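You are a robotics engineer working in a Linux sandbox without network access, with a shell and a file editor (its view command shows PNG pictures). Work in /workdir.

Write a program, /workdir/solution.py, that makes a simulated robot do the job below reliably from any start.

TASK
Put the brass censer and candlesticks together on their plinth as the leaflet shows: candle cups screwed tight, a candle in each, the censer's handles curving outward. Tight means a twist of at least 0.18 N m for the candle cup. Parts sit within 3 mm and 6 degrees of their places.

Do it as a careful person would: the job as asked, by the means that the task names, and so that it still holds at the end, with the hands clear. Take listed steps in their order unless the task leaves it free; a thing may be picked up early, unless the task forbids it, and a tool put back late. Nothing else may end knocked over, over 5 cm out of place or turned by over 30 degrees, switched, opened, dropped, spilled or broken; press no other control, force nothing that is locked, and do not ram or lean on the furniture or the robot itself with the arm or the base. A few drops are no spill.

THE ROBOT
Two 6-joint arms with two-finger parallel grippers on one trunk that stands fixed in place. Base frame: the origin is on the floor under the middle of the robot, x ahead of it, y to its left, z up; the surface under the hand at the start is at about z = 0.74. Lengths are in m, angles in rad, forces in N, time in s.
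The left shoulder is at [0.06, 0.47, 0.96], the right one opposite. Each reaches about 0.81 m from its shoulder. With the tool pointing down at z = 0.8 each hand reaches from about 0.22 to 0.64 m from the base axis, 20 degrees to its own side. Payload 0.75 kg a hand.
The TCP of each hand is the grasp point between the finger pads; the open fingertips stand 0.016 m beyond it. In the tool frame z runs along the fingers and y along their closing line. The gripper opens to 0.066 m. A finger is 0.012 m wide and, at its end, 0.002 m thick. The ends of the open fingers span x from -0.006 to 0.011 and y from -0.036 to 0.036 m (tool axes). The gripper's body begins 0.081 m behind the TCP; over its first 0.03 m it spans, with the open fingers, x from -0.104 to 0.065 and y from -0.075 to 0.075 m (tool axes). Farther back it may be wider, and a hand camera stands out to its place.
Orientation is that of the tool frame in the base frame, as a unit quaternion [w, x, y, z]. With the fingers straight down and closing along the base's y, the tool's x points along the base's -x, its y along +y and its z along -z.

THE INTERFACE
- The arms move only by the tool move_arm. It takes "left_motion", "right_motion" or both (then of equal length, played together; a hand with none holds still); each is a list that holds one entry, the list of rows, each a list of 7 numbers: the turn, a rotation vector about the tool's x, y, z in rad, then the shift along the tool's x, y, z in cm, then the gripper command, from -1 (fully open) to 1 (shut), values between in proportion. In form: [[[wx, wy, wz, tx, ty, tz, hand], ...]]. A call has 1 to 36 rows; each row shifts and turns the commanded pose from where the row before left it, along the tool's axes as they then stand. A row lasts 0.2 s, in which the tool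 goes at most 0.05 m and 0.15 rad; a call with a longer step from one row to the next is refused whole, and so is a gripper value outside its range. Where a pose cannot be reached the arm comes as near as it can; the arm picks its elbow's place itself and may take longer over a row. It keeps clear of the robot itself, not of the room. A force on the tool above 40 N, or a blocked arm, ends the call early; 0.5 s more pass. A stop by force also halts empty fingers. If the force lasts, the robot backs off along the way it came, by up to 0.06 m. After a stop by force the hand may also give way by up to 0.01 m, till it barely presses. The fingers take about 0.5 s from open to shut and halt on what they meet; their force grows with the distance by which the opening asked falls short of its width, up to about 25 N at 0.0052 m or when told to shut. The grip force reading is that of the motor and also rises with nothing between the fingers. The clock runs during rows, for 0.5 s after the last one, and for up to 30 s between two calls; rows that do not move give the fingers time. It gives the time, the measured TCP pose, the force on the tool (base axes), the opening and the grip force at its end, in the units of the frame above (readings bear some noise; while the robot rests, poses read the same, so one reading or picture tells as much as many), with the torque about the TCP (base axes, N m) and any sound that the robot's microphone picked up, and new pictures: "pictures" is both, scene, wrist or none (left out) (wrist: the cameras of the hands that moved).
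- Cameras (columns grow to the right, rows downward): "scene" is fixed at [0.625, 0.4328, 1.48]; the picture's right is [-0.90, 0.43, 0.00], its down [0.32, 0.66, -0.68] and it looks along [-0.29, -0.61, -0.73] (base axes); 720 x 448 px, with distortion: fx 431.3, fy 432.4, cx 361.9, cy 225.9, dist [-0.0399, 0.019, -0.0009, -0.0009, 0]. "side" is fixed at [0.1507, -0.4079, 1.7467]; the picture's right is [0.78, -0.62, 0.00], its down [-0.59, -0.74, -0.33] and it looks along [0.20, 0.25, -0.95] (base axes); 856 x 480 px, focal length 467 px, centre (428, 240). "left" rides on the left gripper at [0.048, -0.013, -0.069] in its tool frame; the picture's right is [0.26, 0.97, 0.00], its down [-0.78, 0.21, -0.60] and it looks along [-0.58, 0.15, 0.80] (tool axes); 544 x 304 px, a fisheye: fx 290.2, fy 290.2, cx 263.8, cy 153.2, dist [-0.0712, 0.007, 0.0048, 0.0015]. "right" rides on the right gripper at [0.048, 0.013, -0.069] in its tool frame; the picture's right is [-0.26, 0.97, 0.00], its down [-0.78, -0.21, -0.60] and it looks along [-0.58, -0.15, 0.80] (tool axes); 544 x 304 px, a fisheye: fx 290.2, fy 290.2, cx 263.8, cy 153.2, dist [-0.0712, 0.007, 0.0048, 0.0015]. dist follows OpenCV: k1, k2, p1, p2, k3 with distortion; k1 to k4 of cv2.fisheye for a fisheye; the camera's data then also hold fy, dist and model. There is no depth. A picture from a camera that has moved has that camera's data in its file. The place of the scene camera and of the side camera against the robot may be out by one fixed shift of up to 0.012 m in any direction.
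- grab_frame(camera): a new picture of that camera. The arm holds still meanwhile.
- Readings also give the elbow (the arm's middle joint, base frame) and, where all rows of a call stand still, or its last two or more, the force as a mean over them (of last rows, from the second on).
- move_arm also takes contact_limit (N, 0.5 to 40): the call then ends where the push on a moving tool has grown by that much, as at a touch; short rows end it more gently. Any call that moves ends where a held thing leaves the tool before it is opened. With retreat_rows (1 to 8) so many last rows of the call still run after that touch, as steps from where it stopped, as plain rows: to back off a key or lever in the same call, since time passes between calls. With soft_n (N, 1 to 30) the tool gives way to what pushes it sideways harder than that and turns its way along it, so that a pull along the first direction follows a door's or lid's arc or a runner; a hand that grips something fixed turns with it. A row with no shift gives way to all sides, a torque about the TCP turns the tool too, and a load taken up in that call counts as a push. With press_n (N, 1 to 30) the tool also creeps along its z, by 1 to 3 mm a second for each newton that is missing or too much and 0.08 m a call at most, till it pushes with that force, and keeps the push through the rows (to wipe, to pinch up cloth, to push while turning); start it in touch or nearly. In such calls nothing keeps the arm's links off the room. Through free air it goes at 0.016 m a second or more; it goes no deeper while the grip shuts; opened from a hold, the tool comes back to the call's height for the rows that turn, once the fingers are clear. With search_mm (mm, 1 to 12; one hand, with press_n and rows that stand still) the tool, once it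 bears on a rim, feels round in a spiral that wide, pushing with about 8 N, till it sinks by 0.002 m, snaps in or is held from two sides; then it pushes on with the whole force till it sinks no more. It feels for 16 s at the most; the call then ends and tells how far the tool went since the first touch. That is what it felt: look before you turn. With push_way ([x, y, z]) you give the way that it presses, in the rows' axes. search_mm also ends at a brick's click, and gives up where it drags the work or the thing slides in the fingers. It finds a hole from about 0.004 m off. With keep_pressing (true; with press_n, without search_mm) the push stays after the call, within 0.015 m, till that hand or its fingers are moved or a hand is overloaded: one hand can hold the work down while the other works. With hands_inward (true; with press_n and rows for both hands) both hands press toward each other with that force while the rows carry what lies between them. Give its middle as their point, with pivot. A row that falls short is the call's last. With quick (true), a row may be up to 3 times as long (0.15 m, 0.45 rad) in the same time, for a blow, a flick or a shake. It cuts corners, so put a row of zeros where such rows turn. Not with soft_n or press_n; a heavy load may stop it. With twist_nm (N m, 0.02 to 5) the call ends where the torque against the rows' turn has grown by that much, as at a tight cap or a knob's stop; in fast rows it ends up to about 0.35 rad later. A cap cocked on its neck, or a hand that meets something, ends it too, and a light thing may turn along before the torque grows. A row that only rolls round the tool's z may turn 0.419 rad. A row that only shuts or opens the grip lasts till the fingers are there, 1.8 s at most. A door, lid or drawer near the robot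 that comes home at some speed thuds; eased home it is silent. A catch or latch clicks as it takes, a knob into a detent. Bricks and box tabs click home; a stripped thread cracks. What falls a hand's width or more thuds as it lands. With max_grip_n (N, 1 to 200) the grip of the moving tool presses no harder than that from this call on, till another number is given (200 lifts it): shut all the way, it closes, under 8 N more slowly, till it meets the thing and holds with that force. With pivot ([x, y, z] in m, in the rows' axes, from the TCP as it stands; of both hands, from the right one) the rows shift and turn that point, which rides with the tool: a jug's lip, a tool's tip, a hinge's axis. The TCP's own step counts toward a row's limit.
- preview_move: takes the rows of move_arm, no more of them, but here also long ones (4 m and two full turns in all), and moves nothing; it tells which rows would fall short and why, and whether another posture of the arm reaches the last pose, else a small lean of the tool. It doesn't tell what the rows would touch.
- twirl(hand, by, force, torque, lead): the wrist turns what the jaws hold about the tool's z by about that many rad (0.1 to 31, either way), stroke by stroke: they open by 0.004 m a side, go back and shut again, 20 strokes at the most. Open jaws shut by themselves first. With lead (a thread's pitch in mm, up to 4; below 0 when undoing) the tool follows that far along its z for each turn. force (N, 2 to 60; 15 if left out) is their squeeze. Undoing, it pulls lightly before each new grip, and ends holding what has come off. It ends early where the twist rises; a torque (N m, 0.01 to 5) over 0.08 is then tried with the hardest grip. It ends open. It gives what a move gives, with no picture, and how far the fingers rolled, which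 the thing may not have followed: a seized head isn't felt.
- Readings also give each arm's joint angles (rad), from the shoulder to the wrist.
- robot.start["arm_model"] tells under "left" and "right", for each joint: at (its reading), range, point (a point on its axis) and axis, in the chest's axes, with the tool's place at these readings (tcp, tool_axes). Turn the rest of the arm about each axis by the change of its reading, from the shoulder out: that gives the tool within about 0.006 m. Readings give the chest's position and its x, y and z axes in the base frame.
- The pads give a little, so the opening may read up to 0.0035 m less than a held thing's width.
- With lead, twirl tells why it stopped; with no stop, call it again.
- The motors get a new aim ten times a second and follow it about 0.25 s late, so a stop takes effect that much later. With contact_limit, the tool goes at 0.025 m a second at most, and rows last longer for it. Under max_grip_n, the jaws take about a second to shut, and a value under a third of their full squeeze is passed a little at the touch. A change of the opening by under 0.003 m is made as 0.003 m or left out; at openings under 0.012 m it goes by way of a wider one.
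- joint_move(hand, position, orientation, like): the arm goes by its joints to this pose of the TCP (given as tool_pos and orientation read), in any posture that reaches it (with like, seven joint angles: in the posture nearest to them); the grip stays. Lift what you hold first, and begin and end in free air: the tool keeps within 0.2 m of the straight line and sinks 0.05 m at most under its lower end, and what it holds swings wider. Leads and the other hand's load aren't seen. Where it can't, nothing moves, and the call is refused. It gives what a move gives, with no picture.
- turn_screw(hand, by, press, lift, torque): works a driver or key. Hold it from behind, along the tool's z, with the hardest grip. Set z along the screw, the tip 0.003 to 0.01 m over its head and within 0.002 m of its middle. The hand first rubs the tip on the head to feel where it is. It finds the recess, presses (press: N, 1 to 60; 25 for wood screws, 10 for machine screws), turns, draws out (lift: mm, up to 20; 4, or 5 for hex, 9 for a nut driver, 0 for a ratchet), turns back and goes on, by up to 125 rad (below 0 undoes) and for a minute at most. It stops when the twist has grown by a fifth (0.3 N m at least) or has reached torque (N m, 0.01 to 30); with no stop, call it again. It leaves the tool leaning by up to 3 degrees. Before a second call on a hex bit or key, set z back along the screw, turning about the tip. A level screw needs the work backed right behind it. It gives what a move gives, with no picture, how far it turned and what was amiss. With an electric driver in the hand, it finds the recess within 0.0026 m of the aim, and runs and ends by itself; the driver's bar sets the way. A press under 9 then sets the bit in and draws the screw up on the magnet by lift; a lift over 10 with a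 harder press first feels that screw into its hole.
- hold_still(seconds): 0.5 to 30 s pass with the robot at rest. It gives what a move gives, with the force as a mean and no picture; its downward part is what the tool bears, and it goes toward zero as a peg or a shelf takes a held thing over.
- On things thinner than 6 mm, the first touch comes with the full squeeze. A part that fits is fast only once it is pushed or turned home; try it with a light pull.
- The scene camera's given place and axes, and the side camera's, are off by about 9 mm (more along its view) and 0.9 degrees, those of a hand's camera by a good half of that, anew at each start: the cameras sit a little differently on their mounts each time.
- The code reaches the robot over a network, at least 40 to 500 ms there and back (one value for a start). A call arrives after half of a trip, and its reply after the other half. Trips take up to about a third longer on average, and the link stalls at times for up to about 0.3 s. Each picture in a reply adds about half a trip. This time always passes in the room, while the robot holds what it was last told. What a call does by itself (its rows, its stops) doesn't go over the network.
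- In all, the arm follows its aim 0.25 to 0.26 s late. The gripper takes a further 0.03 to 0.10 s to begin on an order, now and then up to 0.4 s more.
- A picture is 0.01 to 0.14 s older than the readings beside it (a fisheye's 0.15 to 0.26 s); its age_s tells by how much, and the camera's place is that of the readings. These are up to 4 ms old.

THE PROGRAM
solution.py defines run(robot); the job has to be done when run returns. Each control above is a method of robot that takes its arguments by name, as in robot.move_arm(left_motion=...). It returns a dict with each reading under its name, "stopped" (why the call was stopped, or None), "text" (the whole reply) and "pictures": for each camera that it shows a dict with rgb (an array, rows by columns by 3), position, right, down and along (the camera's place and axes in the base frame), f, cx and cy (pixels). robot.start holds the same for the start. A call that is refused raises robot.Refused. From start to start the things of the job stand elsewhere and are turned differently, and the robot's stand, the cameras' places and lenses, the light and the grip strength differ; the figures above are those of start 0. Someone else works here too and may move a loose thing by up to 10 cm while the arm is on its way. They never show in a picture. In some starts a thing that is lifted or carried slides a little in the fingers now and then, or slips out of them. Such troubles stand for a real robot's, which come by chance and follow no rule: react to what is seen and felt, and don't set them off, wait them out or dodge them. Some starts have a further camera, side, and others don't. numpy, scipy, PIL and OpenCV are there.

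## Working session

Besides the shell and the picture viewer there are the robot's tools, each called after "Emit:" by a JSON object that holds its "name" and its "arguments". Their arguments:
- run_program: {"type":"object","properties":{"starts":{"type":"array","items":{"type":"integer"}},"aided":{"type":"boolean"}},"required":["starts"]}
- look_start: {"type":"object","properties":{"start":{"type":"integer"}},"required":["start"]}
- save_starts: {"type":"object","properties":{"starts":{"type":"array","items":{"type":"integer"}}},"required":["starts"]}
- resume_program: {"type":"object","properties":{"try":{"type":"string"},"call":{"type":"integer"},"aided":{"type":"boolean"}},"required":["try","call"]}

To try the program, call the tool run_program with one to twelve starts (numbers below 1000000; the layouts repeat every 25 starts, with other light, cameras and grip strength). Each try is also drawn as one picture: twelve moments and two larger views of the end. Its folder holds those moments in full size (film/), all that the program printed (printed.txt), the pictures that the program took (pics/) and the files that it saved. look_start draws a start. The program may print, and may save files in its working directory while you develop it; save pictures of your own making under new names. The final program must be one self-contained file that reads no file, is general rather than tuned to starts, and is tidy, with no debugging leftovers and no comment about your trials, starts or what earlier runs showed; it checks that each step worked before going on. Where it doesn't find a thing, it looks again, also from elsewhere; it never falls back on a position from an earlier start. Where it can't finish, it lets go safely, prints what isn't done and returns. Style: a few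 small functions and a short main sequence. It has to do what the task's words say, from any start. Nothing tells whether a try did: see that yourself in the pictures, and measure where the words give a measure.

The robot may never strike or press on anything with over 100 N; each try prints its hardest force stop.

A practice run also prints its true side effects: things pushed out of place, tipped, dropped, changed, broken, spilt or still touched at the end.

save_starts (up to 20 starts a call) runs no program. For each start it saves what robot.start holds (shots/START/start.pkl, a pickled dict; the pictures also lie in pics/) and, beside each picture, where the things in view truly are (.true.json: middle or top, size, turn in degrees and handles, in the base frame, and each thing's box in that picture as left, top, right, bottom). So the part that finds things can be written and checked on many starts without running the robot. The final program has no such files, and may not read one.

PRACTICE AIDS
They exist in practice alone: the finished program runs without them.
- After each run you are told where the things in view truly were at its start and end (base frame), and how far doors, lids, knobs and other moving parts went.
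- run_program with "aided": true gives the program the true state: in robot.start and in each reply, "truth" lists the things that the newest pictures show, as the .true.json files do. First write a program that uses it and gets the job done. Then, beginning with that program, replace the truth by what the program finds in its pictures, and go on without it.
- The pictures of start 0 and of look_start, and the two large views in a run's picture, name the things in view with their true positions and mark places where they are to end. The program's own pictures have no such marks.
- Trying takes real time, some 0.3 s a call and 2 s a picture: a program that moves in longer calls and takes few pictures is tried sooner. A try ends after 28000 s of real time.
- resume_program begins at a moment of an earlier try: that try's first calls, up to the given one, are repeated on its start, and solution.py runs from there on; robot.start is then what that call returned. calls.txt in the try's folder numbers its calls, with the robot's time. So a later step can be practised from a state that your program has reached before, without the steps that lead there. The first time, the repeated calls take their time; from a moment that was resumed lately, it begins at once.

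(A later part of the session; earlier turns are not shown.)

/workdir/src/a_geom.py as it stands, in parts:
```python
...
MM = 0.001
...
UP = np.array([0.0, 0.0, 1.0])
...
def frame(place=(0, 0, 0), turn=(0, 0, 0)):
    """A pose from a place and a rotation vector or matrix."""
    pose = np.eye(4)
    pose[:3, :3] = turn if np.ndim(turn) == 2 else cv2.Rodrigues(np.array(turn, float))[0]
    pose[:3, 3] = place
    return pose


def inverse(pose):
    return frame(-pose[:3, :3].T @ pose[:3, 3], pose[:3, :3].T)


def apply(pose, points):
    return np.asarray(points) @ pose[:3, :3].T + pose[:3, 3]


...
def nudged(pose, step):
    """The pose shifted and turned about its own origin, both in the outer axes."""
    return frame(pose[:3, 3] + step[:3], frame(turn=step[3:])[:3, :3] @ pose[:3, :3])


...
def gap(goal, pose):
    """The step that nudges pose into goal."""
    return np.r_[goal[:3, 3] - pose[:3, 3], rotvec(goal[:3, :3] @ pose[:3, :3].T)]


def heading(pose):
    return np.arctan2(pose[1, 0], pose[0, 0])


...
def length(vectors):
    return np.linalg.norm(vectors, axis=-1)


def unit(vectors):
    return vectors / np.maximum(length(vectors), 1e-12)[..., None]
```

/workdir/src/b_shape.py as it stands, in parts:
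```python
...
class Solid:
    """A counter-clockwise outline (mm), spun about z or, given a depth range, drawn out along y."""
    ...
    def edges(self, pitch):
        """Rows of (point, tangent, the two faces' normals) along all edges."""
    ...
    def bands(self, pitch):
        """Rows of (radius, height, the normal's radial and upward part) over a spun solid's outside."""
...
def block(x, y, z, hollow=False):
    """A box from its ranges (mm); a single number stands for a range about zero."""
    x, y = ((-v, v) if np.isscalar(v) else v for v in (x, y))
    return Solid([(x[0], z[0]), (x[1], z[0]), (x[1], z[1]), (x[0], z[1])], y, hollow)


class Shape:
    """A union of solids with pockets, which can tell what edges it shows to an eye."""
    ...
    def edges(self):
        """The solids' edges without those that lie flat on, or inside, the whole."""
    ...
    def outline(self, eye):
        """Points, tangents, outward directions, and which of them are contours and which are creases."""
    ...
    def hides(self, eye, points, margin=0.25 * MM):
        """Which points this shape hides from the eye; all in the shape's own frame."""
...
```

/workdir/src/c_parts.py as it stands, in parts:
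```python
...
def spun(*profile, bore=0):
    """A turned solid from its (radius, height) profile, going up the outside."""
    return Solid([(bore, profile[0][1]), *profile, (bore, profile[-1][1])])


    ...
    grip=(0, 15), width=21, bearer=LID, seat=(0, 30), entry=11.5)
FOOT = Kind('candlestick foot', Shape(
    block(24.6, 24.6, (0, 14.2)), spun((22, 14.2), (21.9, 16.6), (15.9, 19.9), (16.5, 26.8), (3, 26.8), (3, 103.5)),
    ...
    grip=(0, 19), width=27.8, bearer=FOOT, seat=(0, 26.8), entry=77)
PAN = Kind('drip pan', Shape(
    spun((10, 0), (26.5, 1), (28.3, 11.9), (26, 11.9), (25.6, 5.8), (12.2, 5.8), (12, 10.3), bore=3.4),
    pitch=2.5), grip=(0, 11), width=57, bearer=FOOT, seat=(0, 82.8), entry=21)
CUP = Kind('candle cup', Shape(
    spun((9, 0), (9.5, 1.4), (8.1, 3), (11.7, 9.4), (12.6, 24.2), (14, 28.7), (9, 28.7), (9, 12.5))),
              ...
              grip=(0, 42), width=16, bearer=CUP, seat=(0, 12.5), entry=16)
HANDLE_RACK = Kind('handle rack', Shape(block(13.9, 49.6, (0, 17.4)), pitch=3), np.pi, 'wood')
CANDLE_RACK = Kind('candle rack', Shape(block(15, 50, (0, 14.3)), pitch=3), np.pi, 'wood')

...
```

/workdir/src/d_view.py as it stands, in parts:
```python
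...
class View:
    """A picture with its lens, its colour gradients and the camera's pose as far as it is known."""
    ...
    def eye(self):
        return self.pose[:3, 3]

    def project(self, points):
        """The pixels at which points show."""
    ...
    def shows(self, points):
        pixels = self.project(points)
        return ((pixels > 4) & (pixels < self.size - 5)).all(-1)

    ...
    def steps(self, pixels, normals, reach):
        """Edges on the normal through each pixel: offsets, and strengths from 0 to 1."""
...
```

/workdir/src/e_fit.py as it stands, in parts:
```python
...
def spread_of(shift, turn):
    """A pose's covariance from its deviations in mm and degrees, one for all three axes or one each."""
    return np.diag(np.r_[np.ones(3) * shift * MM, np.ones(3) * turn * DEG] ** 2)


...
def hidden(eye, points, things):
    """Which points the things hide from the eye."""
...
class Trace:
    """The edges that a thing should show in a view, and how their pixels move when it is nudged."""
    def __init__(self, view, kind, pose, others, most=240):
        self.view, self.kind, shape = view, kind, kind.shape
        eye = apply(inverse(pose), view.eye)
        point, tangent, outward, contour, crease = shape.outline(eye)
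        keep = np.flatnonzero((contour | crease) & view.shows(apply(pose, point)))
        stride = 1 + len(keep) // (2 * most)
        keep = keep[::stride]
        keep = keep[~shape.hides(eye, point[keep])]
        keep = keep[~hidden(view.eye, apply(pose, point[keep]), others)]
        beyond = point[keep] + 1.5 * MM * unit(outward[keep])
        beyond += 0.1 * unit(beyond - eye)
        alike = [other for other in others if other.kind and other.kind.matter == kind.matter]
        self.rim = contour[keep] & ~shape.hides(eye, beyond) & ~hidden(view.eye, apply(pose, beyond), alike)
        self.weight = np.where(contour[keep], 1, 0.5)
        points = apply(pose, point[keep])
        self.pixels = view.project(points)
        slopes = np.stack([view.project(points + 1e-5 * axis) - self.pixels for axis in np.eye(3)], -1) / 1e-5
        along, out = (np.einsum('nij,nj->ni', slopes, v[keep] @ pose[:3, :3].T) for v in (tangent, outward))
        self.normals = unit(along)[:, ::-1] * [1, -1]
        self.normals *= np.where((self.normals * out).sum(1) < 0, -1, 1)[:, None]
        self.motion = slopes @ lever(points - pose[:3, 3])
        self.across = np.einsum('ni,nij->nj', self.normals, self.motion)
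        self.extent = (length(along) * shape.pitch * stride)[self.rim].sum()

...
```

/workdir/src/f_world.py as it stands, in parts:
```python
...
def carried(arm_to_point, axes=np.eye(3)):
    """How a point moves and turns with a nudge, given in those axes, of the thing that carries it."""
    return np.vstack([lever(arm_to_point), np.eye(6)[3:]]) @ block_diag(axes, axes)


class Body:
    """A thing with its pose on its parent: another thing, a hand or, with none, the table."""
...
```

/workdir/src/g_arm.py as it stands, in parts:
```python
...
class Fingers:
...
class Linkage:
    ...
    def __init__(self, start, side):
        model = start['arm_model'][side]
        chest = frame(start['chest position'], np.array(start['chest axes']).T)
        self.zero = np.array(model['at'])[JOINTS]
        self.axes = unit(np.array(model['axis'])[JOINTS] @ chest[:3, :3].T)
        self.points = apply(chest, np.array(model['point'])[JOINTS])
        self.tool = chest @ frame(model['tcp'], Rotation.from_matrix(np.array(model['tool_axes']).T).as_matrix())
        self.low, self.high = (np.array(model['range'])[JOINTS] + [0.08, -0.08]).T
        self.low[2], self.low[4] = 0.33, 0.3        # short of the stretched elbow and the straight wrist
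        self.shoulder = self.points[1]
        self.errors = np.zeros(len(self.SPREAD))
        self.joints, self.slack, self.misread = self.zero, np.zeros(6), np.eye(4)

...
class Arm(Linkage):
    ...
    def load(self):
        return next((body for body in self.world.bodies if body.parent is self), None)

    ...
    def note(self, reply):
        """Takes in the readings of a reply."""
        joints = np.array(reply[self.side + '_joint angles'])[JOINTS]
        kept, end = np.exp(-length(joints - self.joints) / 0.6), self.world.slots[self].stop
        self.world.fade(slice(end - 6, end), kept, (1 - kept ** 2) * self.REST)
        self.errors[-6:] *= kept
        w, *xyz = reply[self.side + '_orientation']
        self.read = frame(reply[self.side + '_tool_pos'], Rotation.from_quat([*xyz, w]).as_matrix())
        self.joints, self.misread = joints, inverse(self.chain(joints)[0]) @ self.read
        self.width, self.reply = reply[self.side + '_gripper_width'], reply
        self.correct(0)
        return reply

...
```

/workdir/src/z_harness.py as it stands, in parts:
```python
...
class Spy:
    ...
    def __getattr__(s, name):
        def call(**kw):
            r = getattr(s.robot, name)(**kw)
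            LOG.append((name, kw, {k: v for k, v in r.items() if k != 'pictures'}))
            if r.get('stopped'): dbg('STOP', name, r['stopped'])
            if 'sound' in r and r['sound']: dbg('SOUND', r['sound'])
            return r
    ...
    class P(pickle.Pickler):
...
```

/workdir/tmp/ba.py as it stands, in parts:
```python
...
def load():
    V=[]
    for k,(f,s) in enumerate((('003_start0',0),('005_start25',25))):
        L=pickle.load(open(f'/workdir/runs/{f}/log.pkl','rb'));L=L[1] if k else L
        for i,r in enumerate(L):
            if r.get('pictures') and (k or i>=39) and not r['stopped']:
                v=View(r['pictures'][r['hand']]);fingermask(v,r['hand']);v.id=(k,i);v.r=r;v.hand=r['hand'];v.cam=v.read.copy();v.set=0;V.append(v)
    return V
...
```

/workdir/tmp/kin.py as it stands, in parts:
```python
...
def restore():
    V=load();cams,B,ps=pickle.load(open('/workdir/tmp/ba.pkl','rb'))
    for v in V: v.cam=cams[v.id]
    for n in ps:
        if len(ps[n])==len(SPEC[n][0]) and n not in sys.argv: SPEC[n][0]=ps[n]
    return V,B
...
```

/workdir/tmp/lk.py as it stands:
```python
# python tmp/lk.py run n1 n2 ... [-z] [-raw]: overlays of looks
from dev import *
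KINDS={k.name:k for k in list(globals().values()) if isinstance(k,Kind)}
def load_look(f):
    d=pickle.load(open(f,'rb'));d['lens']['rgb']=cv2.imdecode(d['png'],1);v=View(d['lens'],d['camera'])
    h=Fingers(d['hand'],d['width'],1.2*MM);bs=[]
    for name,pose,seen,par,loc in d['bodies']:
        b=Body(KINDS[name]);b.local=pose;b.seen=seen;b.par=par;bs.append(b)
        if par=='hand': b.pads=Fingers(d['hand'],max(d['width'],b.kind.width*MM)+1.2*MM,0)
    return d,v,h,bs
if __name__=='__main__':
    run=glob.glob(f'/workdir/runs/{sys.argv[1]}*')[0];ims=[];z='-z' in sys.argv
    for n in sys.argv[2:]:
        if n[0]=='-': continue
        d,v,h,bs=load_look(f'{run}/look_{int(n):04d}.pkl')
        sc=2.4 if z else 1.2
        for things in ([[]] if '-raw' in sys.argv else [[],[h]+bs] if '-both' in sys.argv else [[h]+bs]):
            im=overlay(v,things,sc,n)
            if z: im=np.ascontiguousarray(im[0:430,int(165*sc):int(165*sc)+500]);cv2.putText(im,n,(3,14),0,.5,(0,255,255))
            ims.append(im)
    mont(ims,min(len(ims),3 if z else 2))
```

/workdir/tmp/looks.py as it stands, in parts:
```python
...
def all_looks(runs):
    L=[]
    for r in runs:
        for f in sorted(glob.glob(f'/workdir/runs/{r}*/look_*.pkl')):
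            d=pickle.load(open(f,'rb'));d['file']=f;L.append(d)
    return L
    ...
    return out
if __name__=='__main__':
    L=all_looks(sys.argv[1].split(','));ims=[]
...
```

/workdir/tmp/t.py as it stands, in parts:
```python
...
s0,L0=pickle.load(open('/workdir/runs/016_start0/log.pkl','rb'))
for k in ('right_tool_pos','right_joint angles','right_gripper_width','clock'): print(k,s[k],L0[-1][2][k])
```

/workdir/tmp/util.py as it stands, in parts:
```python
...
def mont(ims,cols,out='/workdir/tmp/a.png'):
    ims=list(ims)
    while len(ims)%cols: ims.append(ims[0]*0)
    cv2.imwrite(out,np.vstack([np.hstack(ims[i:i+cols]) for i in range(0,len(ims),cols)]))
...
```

View /workdir/tmp/b.png

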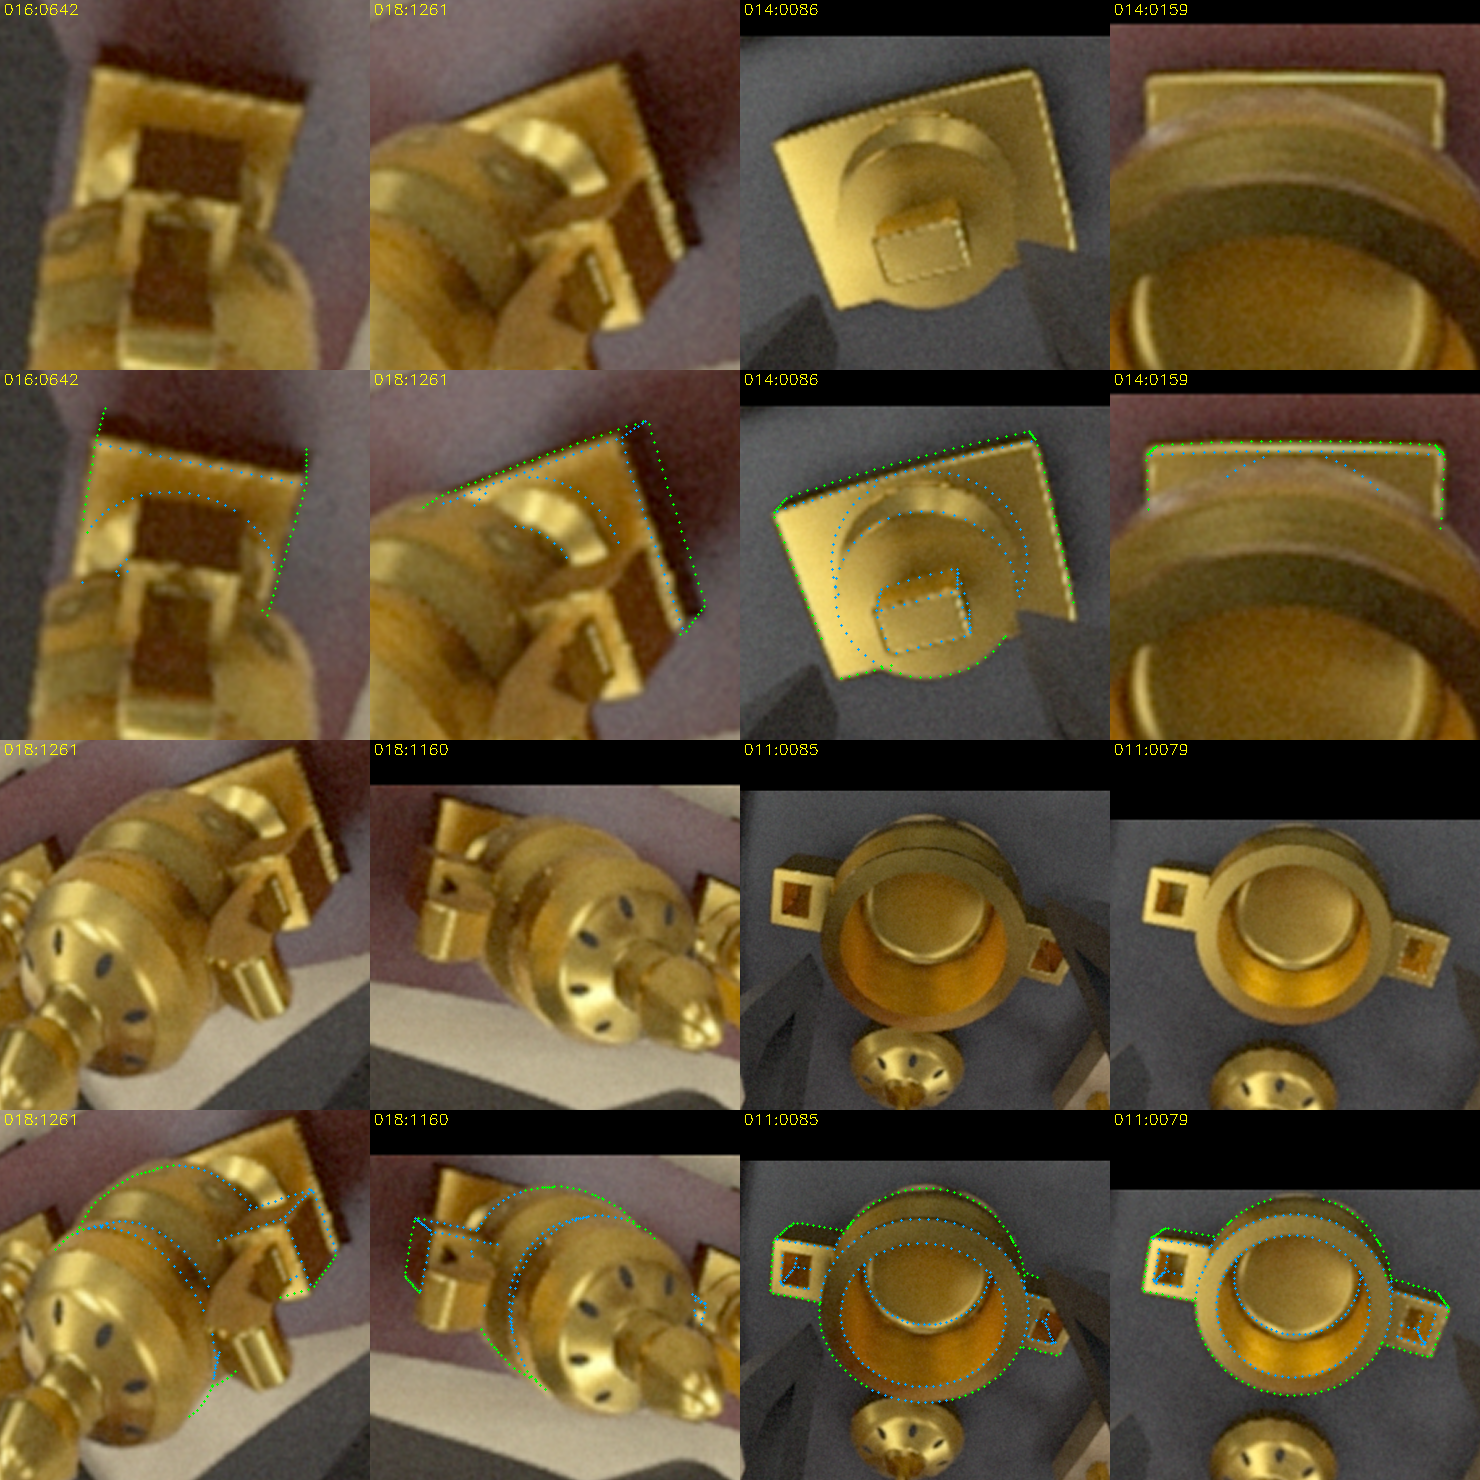

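View /workdir/tmp/c.png

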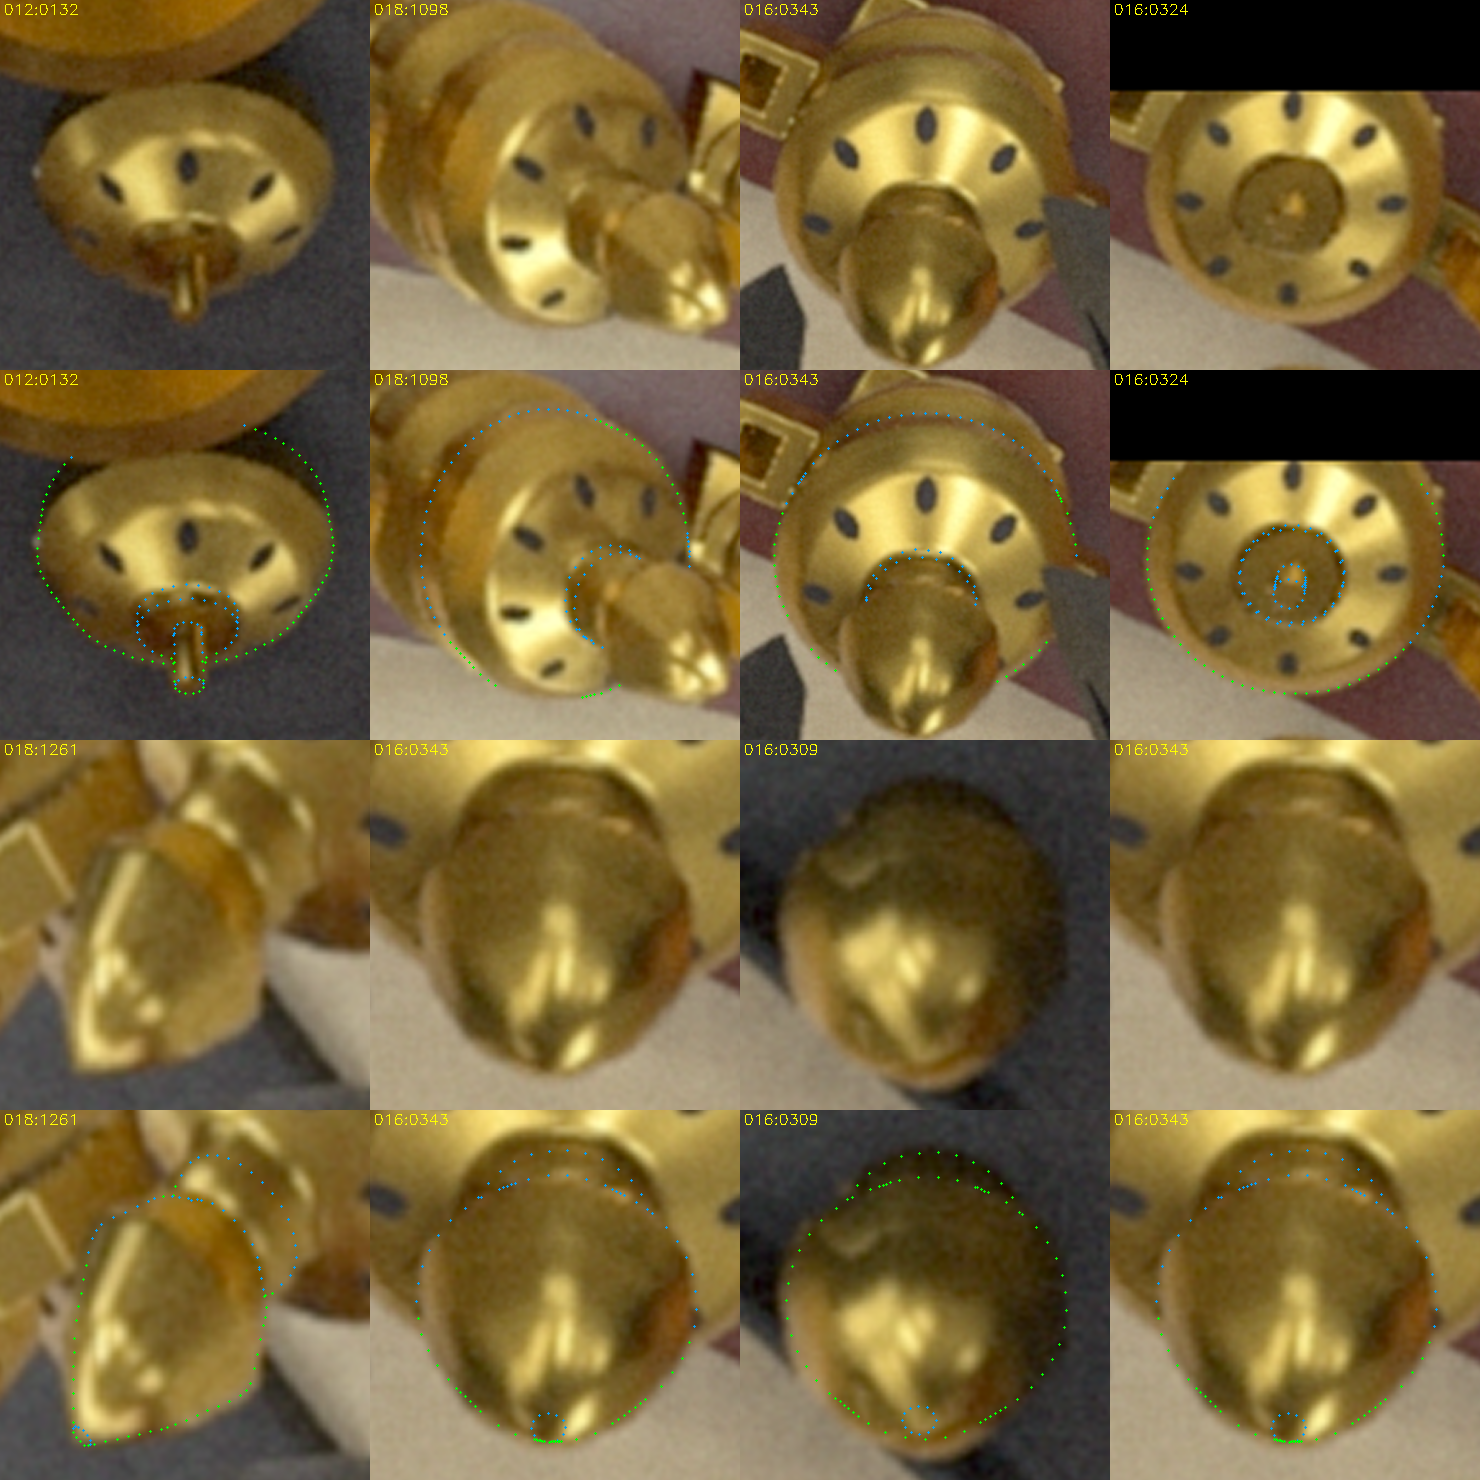

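```bash
cd /workdir/tmp; cat > spec3.py <<'E'
# name: (params, builder, [(param index or callable, truth value, sigma)])
def pr(p): return list(zip(p[0::2],p[1::2]))
def fl(*l): return [float(x) for q in l for x in q]
SPEC={}
def reg(n,p,f,pins={}): SPEC[n]=[np.array(p,float),f,pins]
reg('plinth',[155.5,52,6,123,155,55.5,16,29.5,22.5,20,86.5,137.2,25.4],lambda p:Shape(block(p[0],p[1],(p[2],26)),block((-p[4],-p[3]),p[5],(0,p[6])),block((p[3],p[4]),p[5],(0,p[6])),
    block(p[7],p[8],(p[9],26),True),block((-p[11],-p[10]),p[12],(p[9],26),True),block((p[10],p[11]),p[12],(p[9],26),True),pitch=4),{9:(20,.3)})
reg('pedestal',[28.7,21.7,14.5,21,7.3,4.3,46]+fl((20,16.5),(13,22),(13,28),(17.3,34)),lambda p:Shape(block(p[0],p[1],(0,p[2])),spun((p[3],p[2]),*pr(p[7:])),block(p[4],p[5],(p[-1],p[6])),pitch=2),{6:(46,.3),14:(34,.3),0:(29,.3),1:(22,.3)})
reg('bowl',[46.7,8.8,17.6,35,34.3,43.2,5.3,20.5]+fl((16.6,0),(18,3.5),(27.5,13.7),(29.8,23),(29.5,31.3),(24.2,40.8),(26.9,50),(21,50),(20.5,15)),lambda p:Shape(spun(*pr(p[8:])),
    block((-p[0],-25),p[1],p[2:4]),block((25,p[0]),p[1],p[2:4]),block((-p[5],-p[4]),p[6],(p[7],p[3]),True),block((p[4],p[5]),p[6],(p[7],p[3]),True),pitch=2),{0:(47,.3),7:(20.5,.3),9:(0,.01),21:(50,.2),23:(50,.2),14:(30,.4)})
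reg('handle',[5.6]+fl((-4,0),(4,0),(3.5,22.5),(5.2,34.7),(12.9,43.3),(18.7,53),(13.9,58.5),(3,49.9),(-3.5,34.8),(-4,22.5)),lambda p:Shape(Solid(pr(p[1:]),(-p[0],p[0]))),{2:(0,.01),4:(0,.01),1:(-4,.3),3:(4,.3),14:(58.8,.5)})
reg('lid',fl((18,0),(18,6),(26.3,6),(26.3,13.8),(21.7,20.9),(8.5,27.2),(8.3,31),(2.3,31),(2.3,42)),lambda p:Shape(spun(*pr(p)),pitch=2),{1:(0,.01),3:(6,.2),5:(6,.2),13:(31,.3),15:(31,.3),17:(42,.3),4:(26.4,.3)})
reg('finial',fl((7.8,0),(7.5,2),(5.5,4),(8.5,7.5),(10.6,13.8),(7,23),(1.1,32)),lambda p:Shape(spun(*pr(p))),{1:(0,.01),13:(32,.4),8:(10.5,.3)})
reg('candlestick foot',[24.8,14.2,22,3,104]+fl((21.9,16.6),(15.9,19.9),(16.5,27)),lambda p:Shape(block(p[0],p[0],(0,p[1])),spun((p[2],p[1]),*pr(p[5:]),(p[3],p[-1]),(p[3],p[4])),pitch=2),{0:(25,.3),4:(104,.3),10:(27,.3)})
reg('stem',[3.6]+fl((9.5,0),(10.5,1.7),(8.1,5.1),(13.7,14.3),(13.9,19.1),(13.2,24.2),(6.3,40.7),(8.4,46.7),(10.6,50.6),(7.5,53),(9.5,56)),lambda p:Shape(spun(*pr(p[1:]),bore=p[0])),{2:(0,.01),22:(56,.2),9:(14,.3)})
reg('drip pan',[3.4]+fl((10,0),(27,1),(28.8,12),(26.3,12),(25.6,5.8),(12.6,5.8),(11.6,10.3)),lambda p:Shape(spun(*pr(p[1:]),bore=p[0]),pitch=2.5),{2:(0,.01),6:(12,.2),8:(12,.2),5:(29,.3)})
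reg('candle cup',fl((9,0),(9.5,1.4),(8.1,3),(11.5,9.4),(12.1,24.2),(13.2,28.7),(8.6,28.7),(8.6,12.5)),lambda p:Shape(spun(*pr(p))),{1:(0,.01),11:(28.7,.2),13:(28.7,.2),10:(13,.3)})
reg('candle',fl((8,0),(8,53.5),(3,60)),lambda p:Shape(spun(*pr(p)),pitch=2),{1:(0,.01),0:(8,.3),5:(60,.5)})
reg('handle rack',[13.9,49.6,17.4],lambda p:Shape(block(p[0],p[1],(0,p[2])),pitch=3))
reg('candle rack',[15,50,14.3],lambda p:Shape(block(p[0],p[1],(0,p[2])),pitch=3))
SEATZ={'pedestal':.760,'bowl':.794,'handle':.8145,'lid':.838,'finial':.869,'candlestick foot':.760,'stem':.787,'drip pan':.843}
E
cat > ba3.py <<'E'
from looks import *
import scipy.sparse as sp, scipy.sparse.linalg as spl, os
exec(open('/workdir/tmp/spec3.py').read())
P0={n:s[0].copy() for n,s in SPEC.items()}
def build():
    SHd={}
    for n,(p,f,_) in SPEC.items():
        s=f(p);s.edges();KINDS[n].shape=s;SHd[n]=[]
        for e in np.eye(len(p)):
            for h in (1e-5,-1e-5):
                t=f(p+h*e)
                if t.all_edges.shape==s.all_edges.shape and t.bands.shape==s.bands.shape: break
            else: t=s
            t.real=s.real;SHd[n].append((t,h))
    return SHd
def gather(runs):
    looks,eps=[],[]
    for r in runs:
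        folder=glob.glob(f'/workdir/runs/{r}*')[0];marks=[int(f[-8:-4]) for f in glob.glob(folder+'/state_*.pkl')];cur={};prev={};cyc=None
        for d in all_looks([r]):
            c=sum(m<d['n'] for m in marks)
            if c!=cyc: cur={};cyc=c
            if r=='018' and 1174<d['n']<1270 or r=='016' and 236<d['n']<260: continue
            if not any(b[2] for b in d['bodies']): continue
            L=dict(file=d['file'],lens=d['lens'],png=d['png'],cam=d['camera'].copy(),cam0=d['camera'],hand=inverse(d['camera'])@d['hand'],width=d['width'],eps=[],prev=None,hidden=[])
            p=prev.get(d['side'])
            if p is not None and d['n']-p[1]<8: L['prev']=p[0];L['rel']=inverse(looks[p[0]]['cam0'])@d['before']
            prev[d['side']]=(len(looks),d['n'])
            held=any(b[3]=='hand' for b in d['bodies'])
            for i,(nm,pose,seen,par,loc) in enumerate(d['bodies']):
                key=(i,nm);e=cur.get(key);inhand=par=='hand'
                if par is None and length(pose[:3,3]-loc[:3,3])>1e-6: cur.pop(key,None);continue
                p2=inverse(d['camera'])@pose if inhand else pose
                if e is None or eps[e]['inhand']!=inhand or length(eps[e]['pose0'][:3,3]-p2[:3,3])>.008 or inhand and eps[e]['side']!=d['side']:
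                    z=None
                    if not inhand:
                        if par is None: z=.74 if nm=='plinth' or length(pose[:2,3]-[.278,-.04])<.02 else .744
                        elif d['bodies'][par][0].endswith('rack'): z=.747 if nm=='candle' else .7465
                        else: z=SEATZ.get(nm)
                        if z and abs(z-pose[2,3])>.006: z=None
                    e=cur[key]=len(eps);eps.append(dict(name=nm,pose=p2.copy(),pose0=p2,inhand=inhand,z=z,side=d['side'],n=0))
                L['eps'].append((e,bool(seen) and length(pose[:3,3]-d['camera'][:3,3])<(.38 if nm=='plinth' else .28)))
            looks.append(L)
    # old low side views
    cams,B,_=pickle.load(open('/workdir/tmp/ba.pkl','rb'));NM={'cup':'candle cup','foot':'candlestick foot','pan':'drip pan','rack':'handle rack','crack':'candle rack'};ids=[]
    for n,p,*_ in B:
        n=NM.get(n,n)
        if n=='candle rack': p=p@frame(turn=UP*np.pi/2)
        ids.append(len(eps));eps.append(dict(name=n,pose=p.copy(),pose0=p,inhand=False,z={'plinth':.74,'candle':.747,'handle':.7465}.get(n,.744),n=0))
    for k,f in enumerate(('003_start0','005_start25')):
        R=pickle.load(open(f'/workdir/runs/{f}/log.pkl','rb'));R=R[1] if k else R
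        for i,r in enumerate(R):
            if (k,i) in cams:
                pic=r['pictures'][r['hand']];cam=cams[k,i];w,*xyz=r[r['hand']+'_orientation'];read=frame(r[r['hand']+'_tool_pos'],Rotation.from_quat([*xyz,w]).as_matrix())
                cr=frame(pic['position'],Rotation.from_matrix(np.array([pic[q] for q in('right','down','along')]).T).as_matrix())
                looks.append(dict(file=f'old{k}:{i}',lens={a:b for a,b in pic.items() if a!='rgb'},png=cv2.imencode('.png',pic['rgb'])[1],cam=cam.copy(),cam0=cam,hand=inverse(cr)@read,width=.060,prev=None,margin=5*MM,
                    eps=[(e,length(eps[e]['pose'][:3,3]-cam[:3,3])<(.42 if eps[e]['name']=='plinth' else .3)) for e in ids]))
    return looks,eps
def scene(L,eps):
    v=View(dict(L['lens'],rgb=cv2.imdecode(L['png'],1)),L['cam']);bs=[]
    for e,use in L['eps']:
        b=Body(KINDS[eps[e]['name']]);b.local=L['cam']@eps[e]['pose'] if eps[e]['inhand'] else eps[e]['pose'];b.e=e;b.use=use;b.seen=True;bs.append(b)
    return v,bs
def linear(L,eps,SHd,reach):
    v,bs=scene(L,eps);out=[];H=L['cam']@L['hand']
    for b in bs:
        if not b.use: continue
        k=b.kind;sh=k.shape;T=b.pose;eye=apply(inverse(T),v.eye);P,Tn,O,con,cre=sh.outline(eye)
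        keep=np.flatnonzero((con|cre)&v.shows(apply(T,P)));keep=keep[::1+len(keep)//400]
        if len(keep)<12: continue
        keep=keep[~sh.hides(eye,P[keep])]
        f=Fingers(H,max(L['width'],k.width*MM)+1.2*MM,0) if eps[b.e]['inhand'] else Fingers(H,L['width'],L.get('margin',1.2*MM))
        keep=keep[~hidden(v.eye,apply(T,P[keep]),[f]+[o for o in bs if o is not b])]
        if len(keep)<12: continue
        X=apply(T,P[keep]);u=v.project(X);S=np.stack([v.project(X+1e-5*a)-u for a in np.eye(3)],-1)/1e-5
        nn=unit(np.einsum('nij,nj->ni',S,Tn[keep]@T[:3,:3].T))[:,::-1]*[1,-1];G=np.einsum('ni,nij->nj',nn,S)
        off,st=v.steps(u,nn,reach)
        Js=np.stack([((s.outline(eye)[0][keep]-P[keep])@T[:3,:3].T*G).sum(1)/h for s,h in SHd[k.name]],1)
        Jb=np.c_[G,np.cross(X-T[:3,3],G)];Jc=-np.c_[G,np.cross(X-v.eye,G)]
        if eps[b.e]['inhand']: R=L['cam'][:3,:3];Jb=Jb@block_diag(R,R);Jc=0*Jc
        out.append((b.e,k.name,np.c_[Jc,Jb,Js].astype(np.float32),off.astype(np.float32),st.astype(np.float32),np.where(con[keep],1,.5)/max(1,len(keep)/100)*(.3 if eps[b.e]['inhand'] else 1)))
    return out
def solve(looks,eps,blurs):
    SHd=build();nc,nb=6*len(looks),6*len(eps);so={};n=nc+nb
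    for k,s in SPEC.items(): so[k]=n;n+=len(s[0])
    blocks=[]
    for i,L in enumerate(looks):
        for e,nm,J,off,st,w in linear(L,eps,SHd,max(3,round(2.5*blurs[0]))):
            blocks.append((np.r_[6*i:6*i+6,nc+6*e:nc+6*e+6,so[nm]:so[nm]+len(SPEC[nm][0])],J,off,st,w,nm))
    I,Jx,V=[],[],[];g0=np.zeros(n)
    def add(idx,H,g,into=None):
        a,b,c,gg=into or (I,Jx,V,g0);a.append(np.repeat(idx,len(idx)));b.append(np.tile(idx,len(idx)));c.append(H.ravel());gg[idx]+=g
    for i,L in enumerate(looks):
        W=np.linalg.inv(spread_of(3,1));idx=np.arange(6*i,6*i+6);add(idx,W,W@gap(L['cam0'],L['cam']))
        if L['prev'] is not None:
            j=L['prev'];A=looks[j]['cam'];m=gap(L['rel'],np.eye(4));d,t=length(m[:3]),length(m[3:])
            W=np.linalg.inv(spread_of(.4+15*d+3*t,.12+2*d+.6*t));J=np.c_[np.eye(6),-carried(L['cam'][:3,3]-A[:3,3])]
            add(np.r_[idx,6*j:6*j+6],J.T@W@J,J.T@W@gap(A@L['rel'],L['cam']))
    for e,E in enumerate(eps):
        if E['inhand']: W=np.linalg.inv(spread_of(2,1.5));goal=E['pose0']
        else:
            W=np.linalg.inv(spread_of(np.array([5,5,.4 if E['z'] else 4]),np.array([.2,.2,5]) if E['z'] else 2));goal=frame([*E['pose0'][:2,3],E['z'] or E['pose0'][2,3]],UP*heading(E['pose0']))
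        add(np.arange(nc+6*e,nc+6*e+6),W,W@gap(goal,E['pose']))
    for k,(p,f,pins) in SPEC.items():
        goal=P0[k].copy();s=np.full(len(p),.4)
        for j,(val,sg) in pins.items(): goal[j]=val;s[j]=sg/4
        add(np.arange(so[k],so[k]+len(p)),np.diag(1/s**2),(goal-p)/s**2)
    x=np.zeros(n)
    for blur in blurs:
        into=(list(I),list(Jx),list(V),g0.copy());stat={}
        for idx,J,off,st,w,nm in blocks:
            pull=st*np.exp(-.5*((off-(J@x[idx])[:,None])/blur)**2);met=pull.sum(1)/(pull.sum(1)+.1);Wt=J.T*met*w/(.5*blur)**2
            add(idx,Wt@J,Wt@((pull*off).sum(1)/(pull.sum(1)+1e-9)),into);stat.setdefault(nm,[]).append(np.average(met,weights=w))
        H=sp.coo_matrix((np.concatenate(into[2]),(np.concatenate(into[0]),np.concatenate(into[1]))),shape=(n,n)).tocsc()
        x=spl.spsolve(H,into[3])
    for i,L in enumerate(looks): L['cam']=nudged(L['cam'],x[6*i:6*i+6])
    for e,E in enumerate(eps): E['pose']=nudged(E['pose'],x[nc+6*e:nc+6*e+6])
    for k in SPEC: SPEC[k][0]=SPEC[k][0]+np.clip(x[so[k]:so[k]+len(SPEC[k][0])],-1,1)
    print(blurs[-1],{k.split()[-1][:4]:int(np.mean(s)*100) for k,s in stat.items()},flush=True)
if __name__=='__main__':
    looks,eps=gather(sys.argv[1].split(','));print(len(looks),len(eps),flush=True)
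    for blurs in ([2.5]*4+[2]*4,[2]*4+[1.5]*6,[1.5]*4+[1.2]*8,[1.2]*12,[1.2]*4+[1]*8,[1]*12):
        t=time.time();solve(looks,eps,blurs);print(time.time()-t,flush=True)
        pickle.dump((looks,eps,{k:s[0] for k,s in SPEC.items()}),open('/workdir/tmp/ba3.pkl','wb'))
    for k,s in SPEC.items(): print(k,s[0].round(1).tolist(),'\n   d',(s[0]-P0[k]).round(1).tolist())
E
timeout 570 python ba3.py 011,014,016,018
```

```text
415 406
2 {'plin': 85, 'bowl': 84, 'rack': 80, 'pede': 86, 'lid': 83, 'hand': 84, 'cup': 83, 'stem': 83, 'pan': 85, 'foot': 85, 'fini': 84, 'cand': 84}
12.771744966506958
1.5 {'plin': 83, 'bowl': 82, 'rack': 79, 'pede': 85, 'lid': 80, 'hand': 83, 'cup': 81, 'stem': 81, 'pan': 82, 'foot': 83, 'fini': 81, 'cand': 82}
12.46931266784668
1.2 {'plin': 82, 'bowl': 80, 'rack': 77, 'pede': 83, 'lid': 77, 'hand': 81, 'cup': 79, 'stem': 78, 'pan': 80, 'foot': 81, 'fini': 79, 'cand': 81}
13.20009183883667
1.2 {'plin': 82, 'bowl': 80, 'rack': 77, 'pede': 83, 'lid': 78, 'hand': 82, 'cup': 79, 'stem': 78, 'pan': 80, 'foot': 81, 'fini': 79, 'cand': 81}
12.881669282913208
1 {'plin': 81, 'bowl': 78, 'rack': 76, 'pede': 81, 'lid': 76, 'hand': 80, 'cup': 77, 'stem': 75, 'pan': 77, 'foot': 78, 'fini': 77, 'cand': 80}
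12.842767715454102
1 {'plin': 80, 'bowl': 78, 'rack': 76, 'pede': 81, 'lid': 76, 'hand': 80, 'cup': 77, 'stem': 76, 'pan': 78, 'foot': 78, 'fini': 77, 'cand': 80}
12.600321531295776
plinth [155.4, 52.0, 4.8, 119.2, 156.3, 55.9, 10.0, 29.8, 22.6, 20.2, 87.1, 137.9, 25.6] 
   d [-0.1, 0.0, -1.2, -3.8, 1.3, 0.4, -6.0, 0.3, 0.1, 0.2, 0.6, 0.7, 0.2]
pedestal [28.5, 22.1, 13.7, 17.5, 7.6, 4.4, 46.2, 19.3, 17.3, 12.7, 22.1, 13.1, 27.3, 17.4, 33.8] 
   d [-0.2, 0.4, -0.8, -3.5, 0.3, 0.1, 0.2, -0.7, 0.8, -0.3, 0.1, 0.1, -0.7, 0.1, -0.2]
bowl [47.0, 8.9, 18.1, 35.6, 34.9, 43.6, 5.2, 20.5, 16.4, -0.0, 17.9, 3.3, 29.6, 15.6, 30.0, 23.2, 30.0, 32.6, 24.8, 41.8, 27.2, 49.9, 21.5, 50.0, 19.3, 18.3] 
   d [0.3, 0.1, 0.5, 0.6, 0.6, 0.4, -0.1, 0.0, -0.2, -0.0, -0.1, -0.2, 2.1, 1.9, 0.2, 0.2, 0.5, 1.3, 0.6, 1.0, 0.3, -0.1, 0.5, 0.0, -1.2, 3.3]
handle [5.6, -4.1, -0.0, 3.9, -0.0, 3.1, 26.6, 7.5, 38.9, 16.7, 46.6, 19.6, 53.6, 14.7, 58.0, 3.0, 50.0, -3.8, 33.8, -4.2, 22.0] 
   d [0.0, -0.1, -0.0, -0.1, -0.0, -0.4, 4.1, 2.3, 4.2, 3.8, 3.3, 0.9, 0.6, 0.8, -0.5, -0.0, 0.1, -0.3, -1.0, -0.2, -0.5]
lid [18.6, 0.0, 18.1, 6.0, 26.1, 6.0, 26.4, 15.3, 21.9, 22.4, 9.3, 28.2, 9.3, 30.1, 2.5, 31.3, 2.3, 42.2] 
   d [0.6, 0.0, 0.1, 0.0, -0.2, -0.0, 0.1, 1.5, 0.2, 1.5, 0.8, 1.0, 1.0, -0.9, 0.2, 0.3, 0.0, 0.2]
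finial [8.7, -0.0, 8.5, 2.3, 7.4, 6.7, 8.5, 8.3, 11.2, 14.4, 7.5, 23.1, 0.0, 32.3] 
   d [0.9, -0.0, 1.0, 0.3, 1.9, 2.7, -0.0, 0.8, 0.6, 0.6, 0.5, 0.1, -1.1, 0.3]
candlestick foot [24.6, 14.0, 21.5, 3.0, 104.2, 21.9, 16.9, 16.8, 20.5, 16.9, 26.0] 
   d [-0.2, -0.2, -0.5, 0.0, 0.2, -0.0, 0.3, 0.9, 0.6, 0.4, -1.0]
stem [3.7, 6.4, 0.0, 11.4, 2.4, 8.7, 5.3, 13.8, 14.3, 13.8, 19.4, 13.2, 24.7, 5.6, 43.3, 8.4, 47.3, 10.9, 51.1, 8.0, 53.0, 9.5, 55.8] 
   d [0.1, -3.1, 0.0, 0.9, 0.7, 0.6, 0.2, 0.1, 0.0, -0.1, 0.3, 0.0, 0.5, -0.7, 2.6, 0.0, 0.6, 0.3, 0.5, 0.5, 0.0, 0.0, -0.2]
drip pan [3.7, 10.0, -0.0, 28.7, 2.4, 29.1, 12.1, 28.0, 11.9, 25.0, 6.5, 13.3, 6.4, 11.1, 9.9] 
   d [0.3, 0.0, -0.0, 1.7, 1.4, 0.3, 0.1, 1.7, -0.1, -0.6, 0.7, 0.7, 0.6, -0.5, -0.4]
candle cup [5.7, 0.0, 10.5, 2.0, 8.2, 4.6, 12.1, 10.2, 13.1, 25.1, 14.3, 28.6, 9.2, 28.6, 8.3, 14.9] 
   d [-3.3, 0.0, 1.0, 0.6, 0.1, 1.6, 0.6, 0.8, 1.0, 0.9, 1.1, -0.1, 0.6, -0.1, -0.3, 2.4]
candle [7.8, 0.0, 7.9, 52.4, 1.3, 60.2] 
   d [-0.2, 0.0, -0.1, -1.1, -1.7, 0.2]
handle rack [14.0, 50.2, 17.6] 
   d [0.1, 0.6, 0.2]
candle rack [15.1, 50.1, 14.2] 
   d [0.1, 0.1, -0.1]
```

```bash
cd /workdir/tmp; cat > ba3v.py <<'E'
from ba3 import *
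looks,eps,PS=pickle.load(open('/workdir/tmp/ba3.pkl','rb'))
for k in SPEC: SPEC[k][0]=PS[k];KINDS[k].shape=SPEC[k][1](PS[k])
def crop2(L,e,over=True,n=300):
    v,bs=scene(L,eps);b=[b for b in bs if b.e==e][0];u=v.project(b.dots);c=(u.min(0)+u.max(0))/2;w=max(u.max(0)-u.min(0))*.58+4;sc=n/(2*w)
    M=np.array([[sc,0,n/2-sc*c[0]],[0,sc,n/2-sc*c[1]]]);im=cv2.warpAffine(bgr(v.lens,'',1,.7),M,(n,n),flags=cv2.INTER_CUBIC)
    t=Trace(v,b.kind,b.pose,[Fingers(L['cam']@L['hand'],L['width'],0)]+[o for o in bs if o is not b],most=1000)
    for q,r in zip(t.pixels@M[:,:2].T+M[:,2],t.rim): cv2.circle(im,(int(round(q[0])),int(round(q[1]))),1 if over else 0,(0,255,0) if r else (255,160,0),-1)
    return im
if __name__=='__main__':
  ims=[]
  for name in sys.argv[1:]:
    name=[k for k in KINDS if k.endswith(name)][0];C=[]
    for L in looks:
        v=View.__new__(View);v.lens=L['lens'];v.pose=L['cam'];v.size=np.array([544,304]);h=Fingers(L['cam']@L['hand'],L['width'],0)
        for e,use in L['eps']:
            if use and eps[e]['name']==name:
                pose=L['cam']@eps[e]['pose'] if eps[e]['inhand'] else eps[e]['pose'];k=KINDS[name];P=apply(pose,k.shape.dots);r=v.eye-apply(pose,k.shape.middle)
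                C.append(((v.shows(P)&~h.hides(v.eye,P)).mean()**4/length(r),np.degrees(np.arctan2(r[2],length(r[:2]))),L,e))
    for lo,hi in ((0,25),(25,38),(38,50),(50,62),(62,90)):
        x=max([x for x in C if lo<=x[1]<hi] or C,key=lambda x:x[0]);ims.append(crop2(x[2],x[3]))
  mont(ims,5)
E
python ba3v.py handle pan cup stem foot
```

```text
(no output)
```

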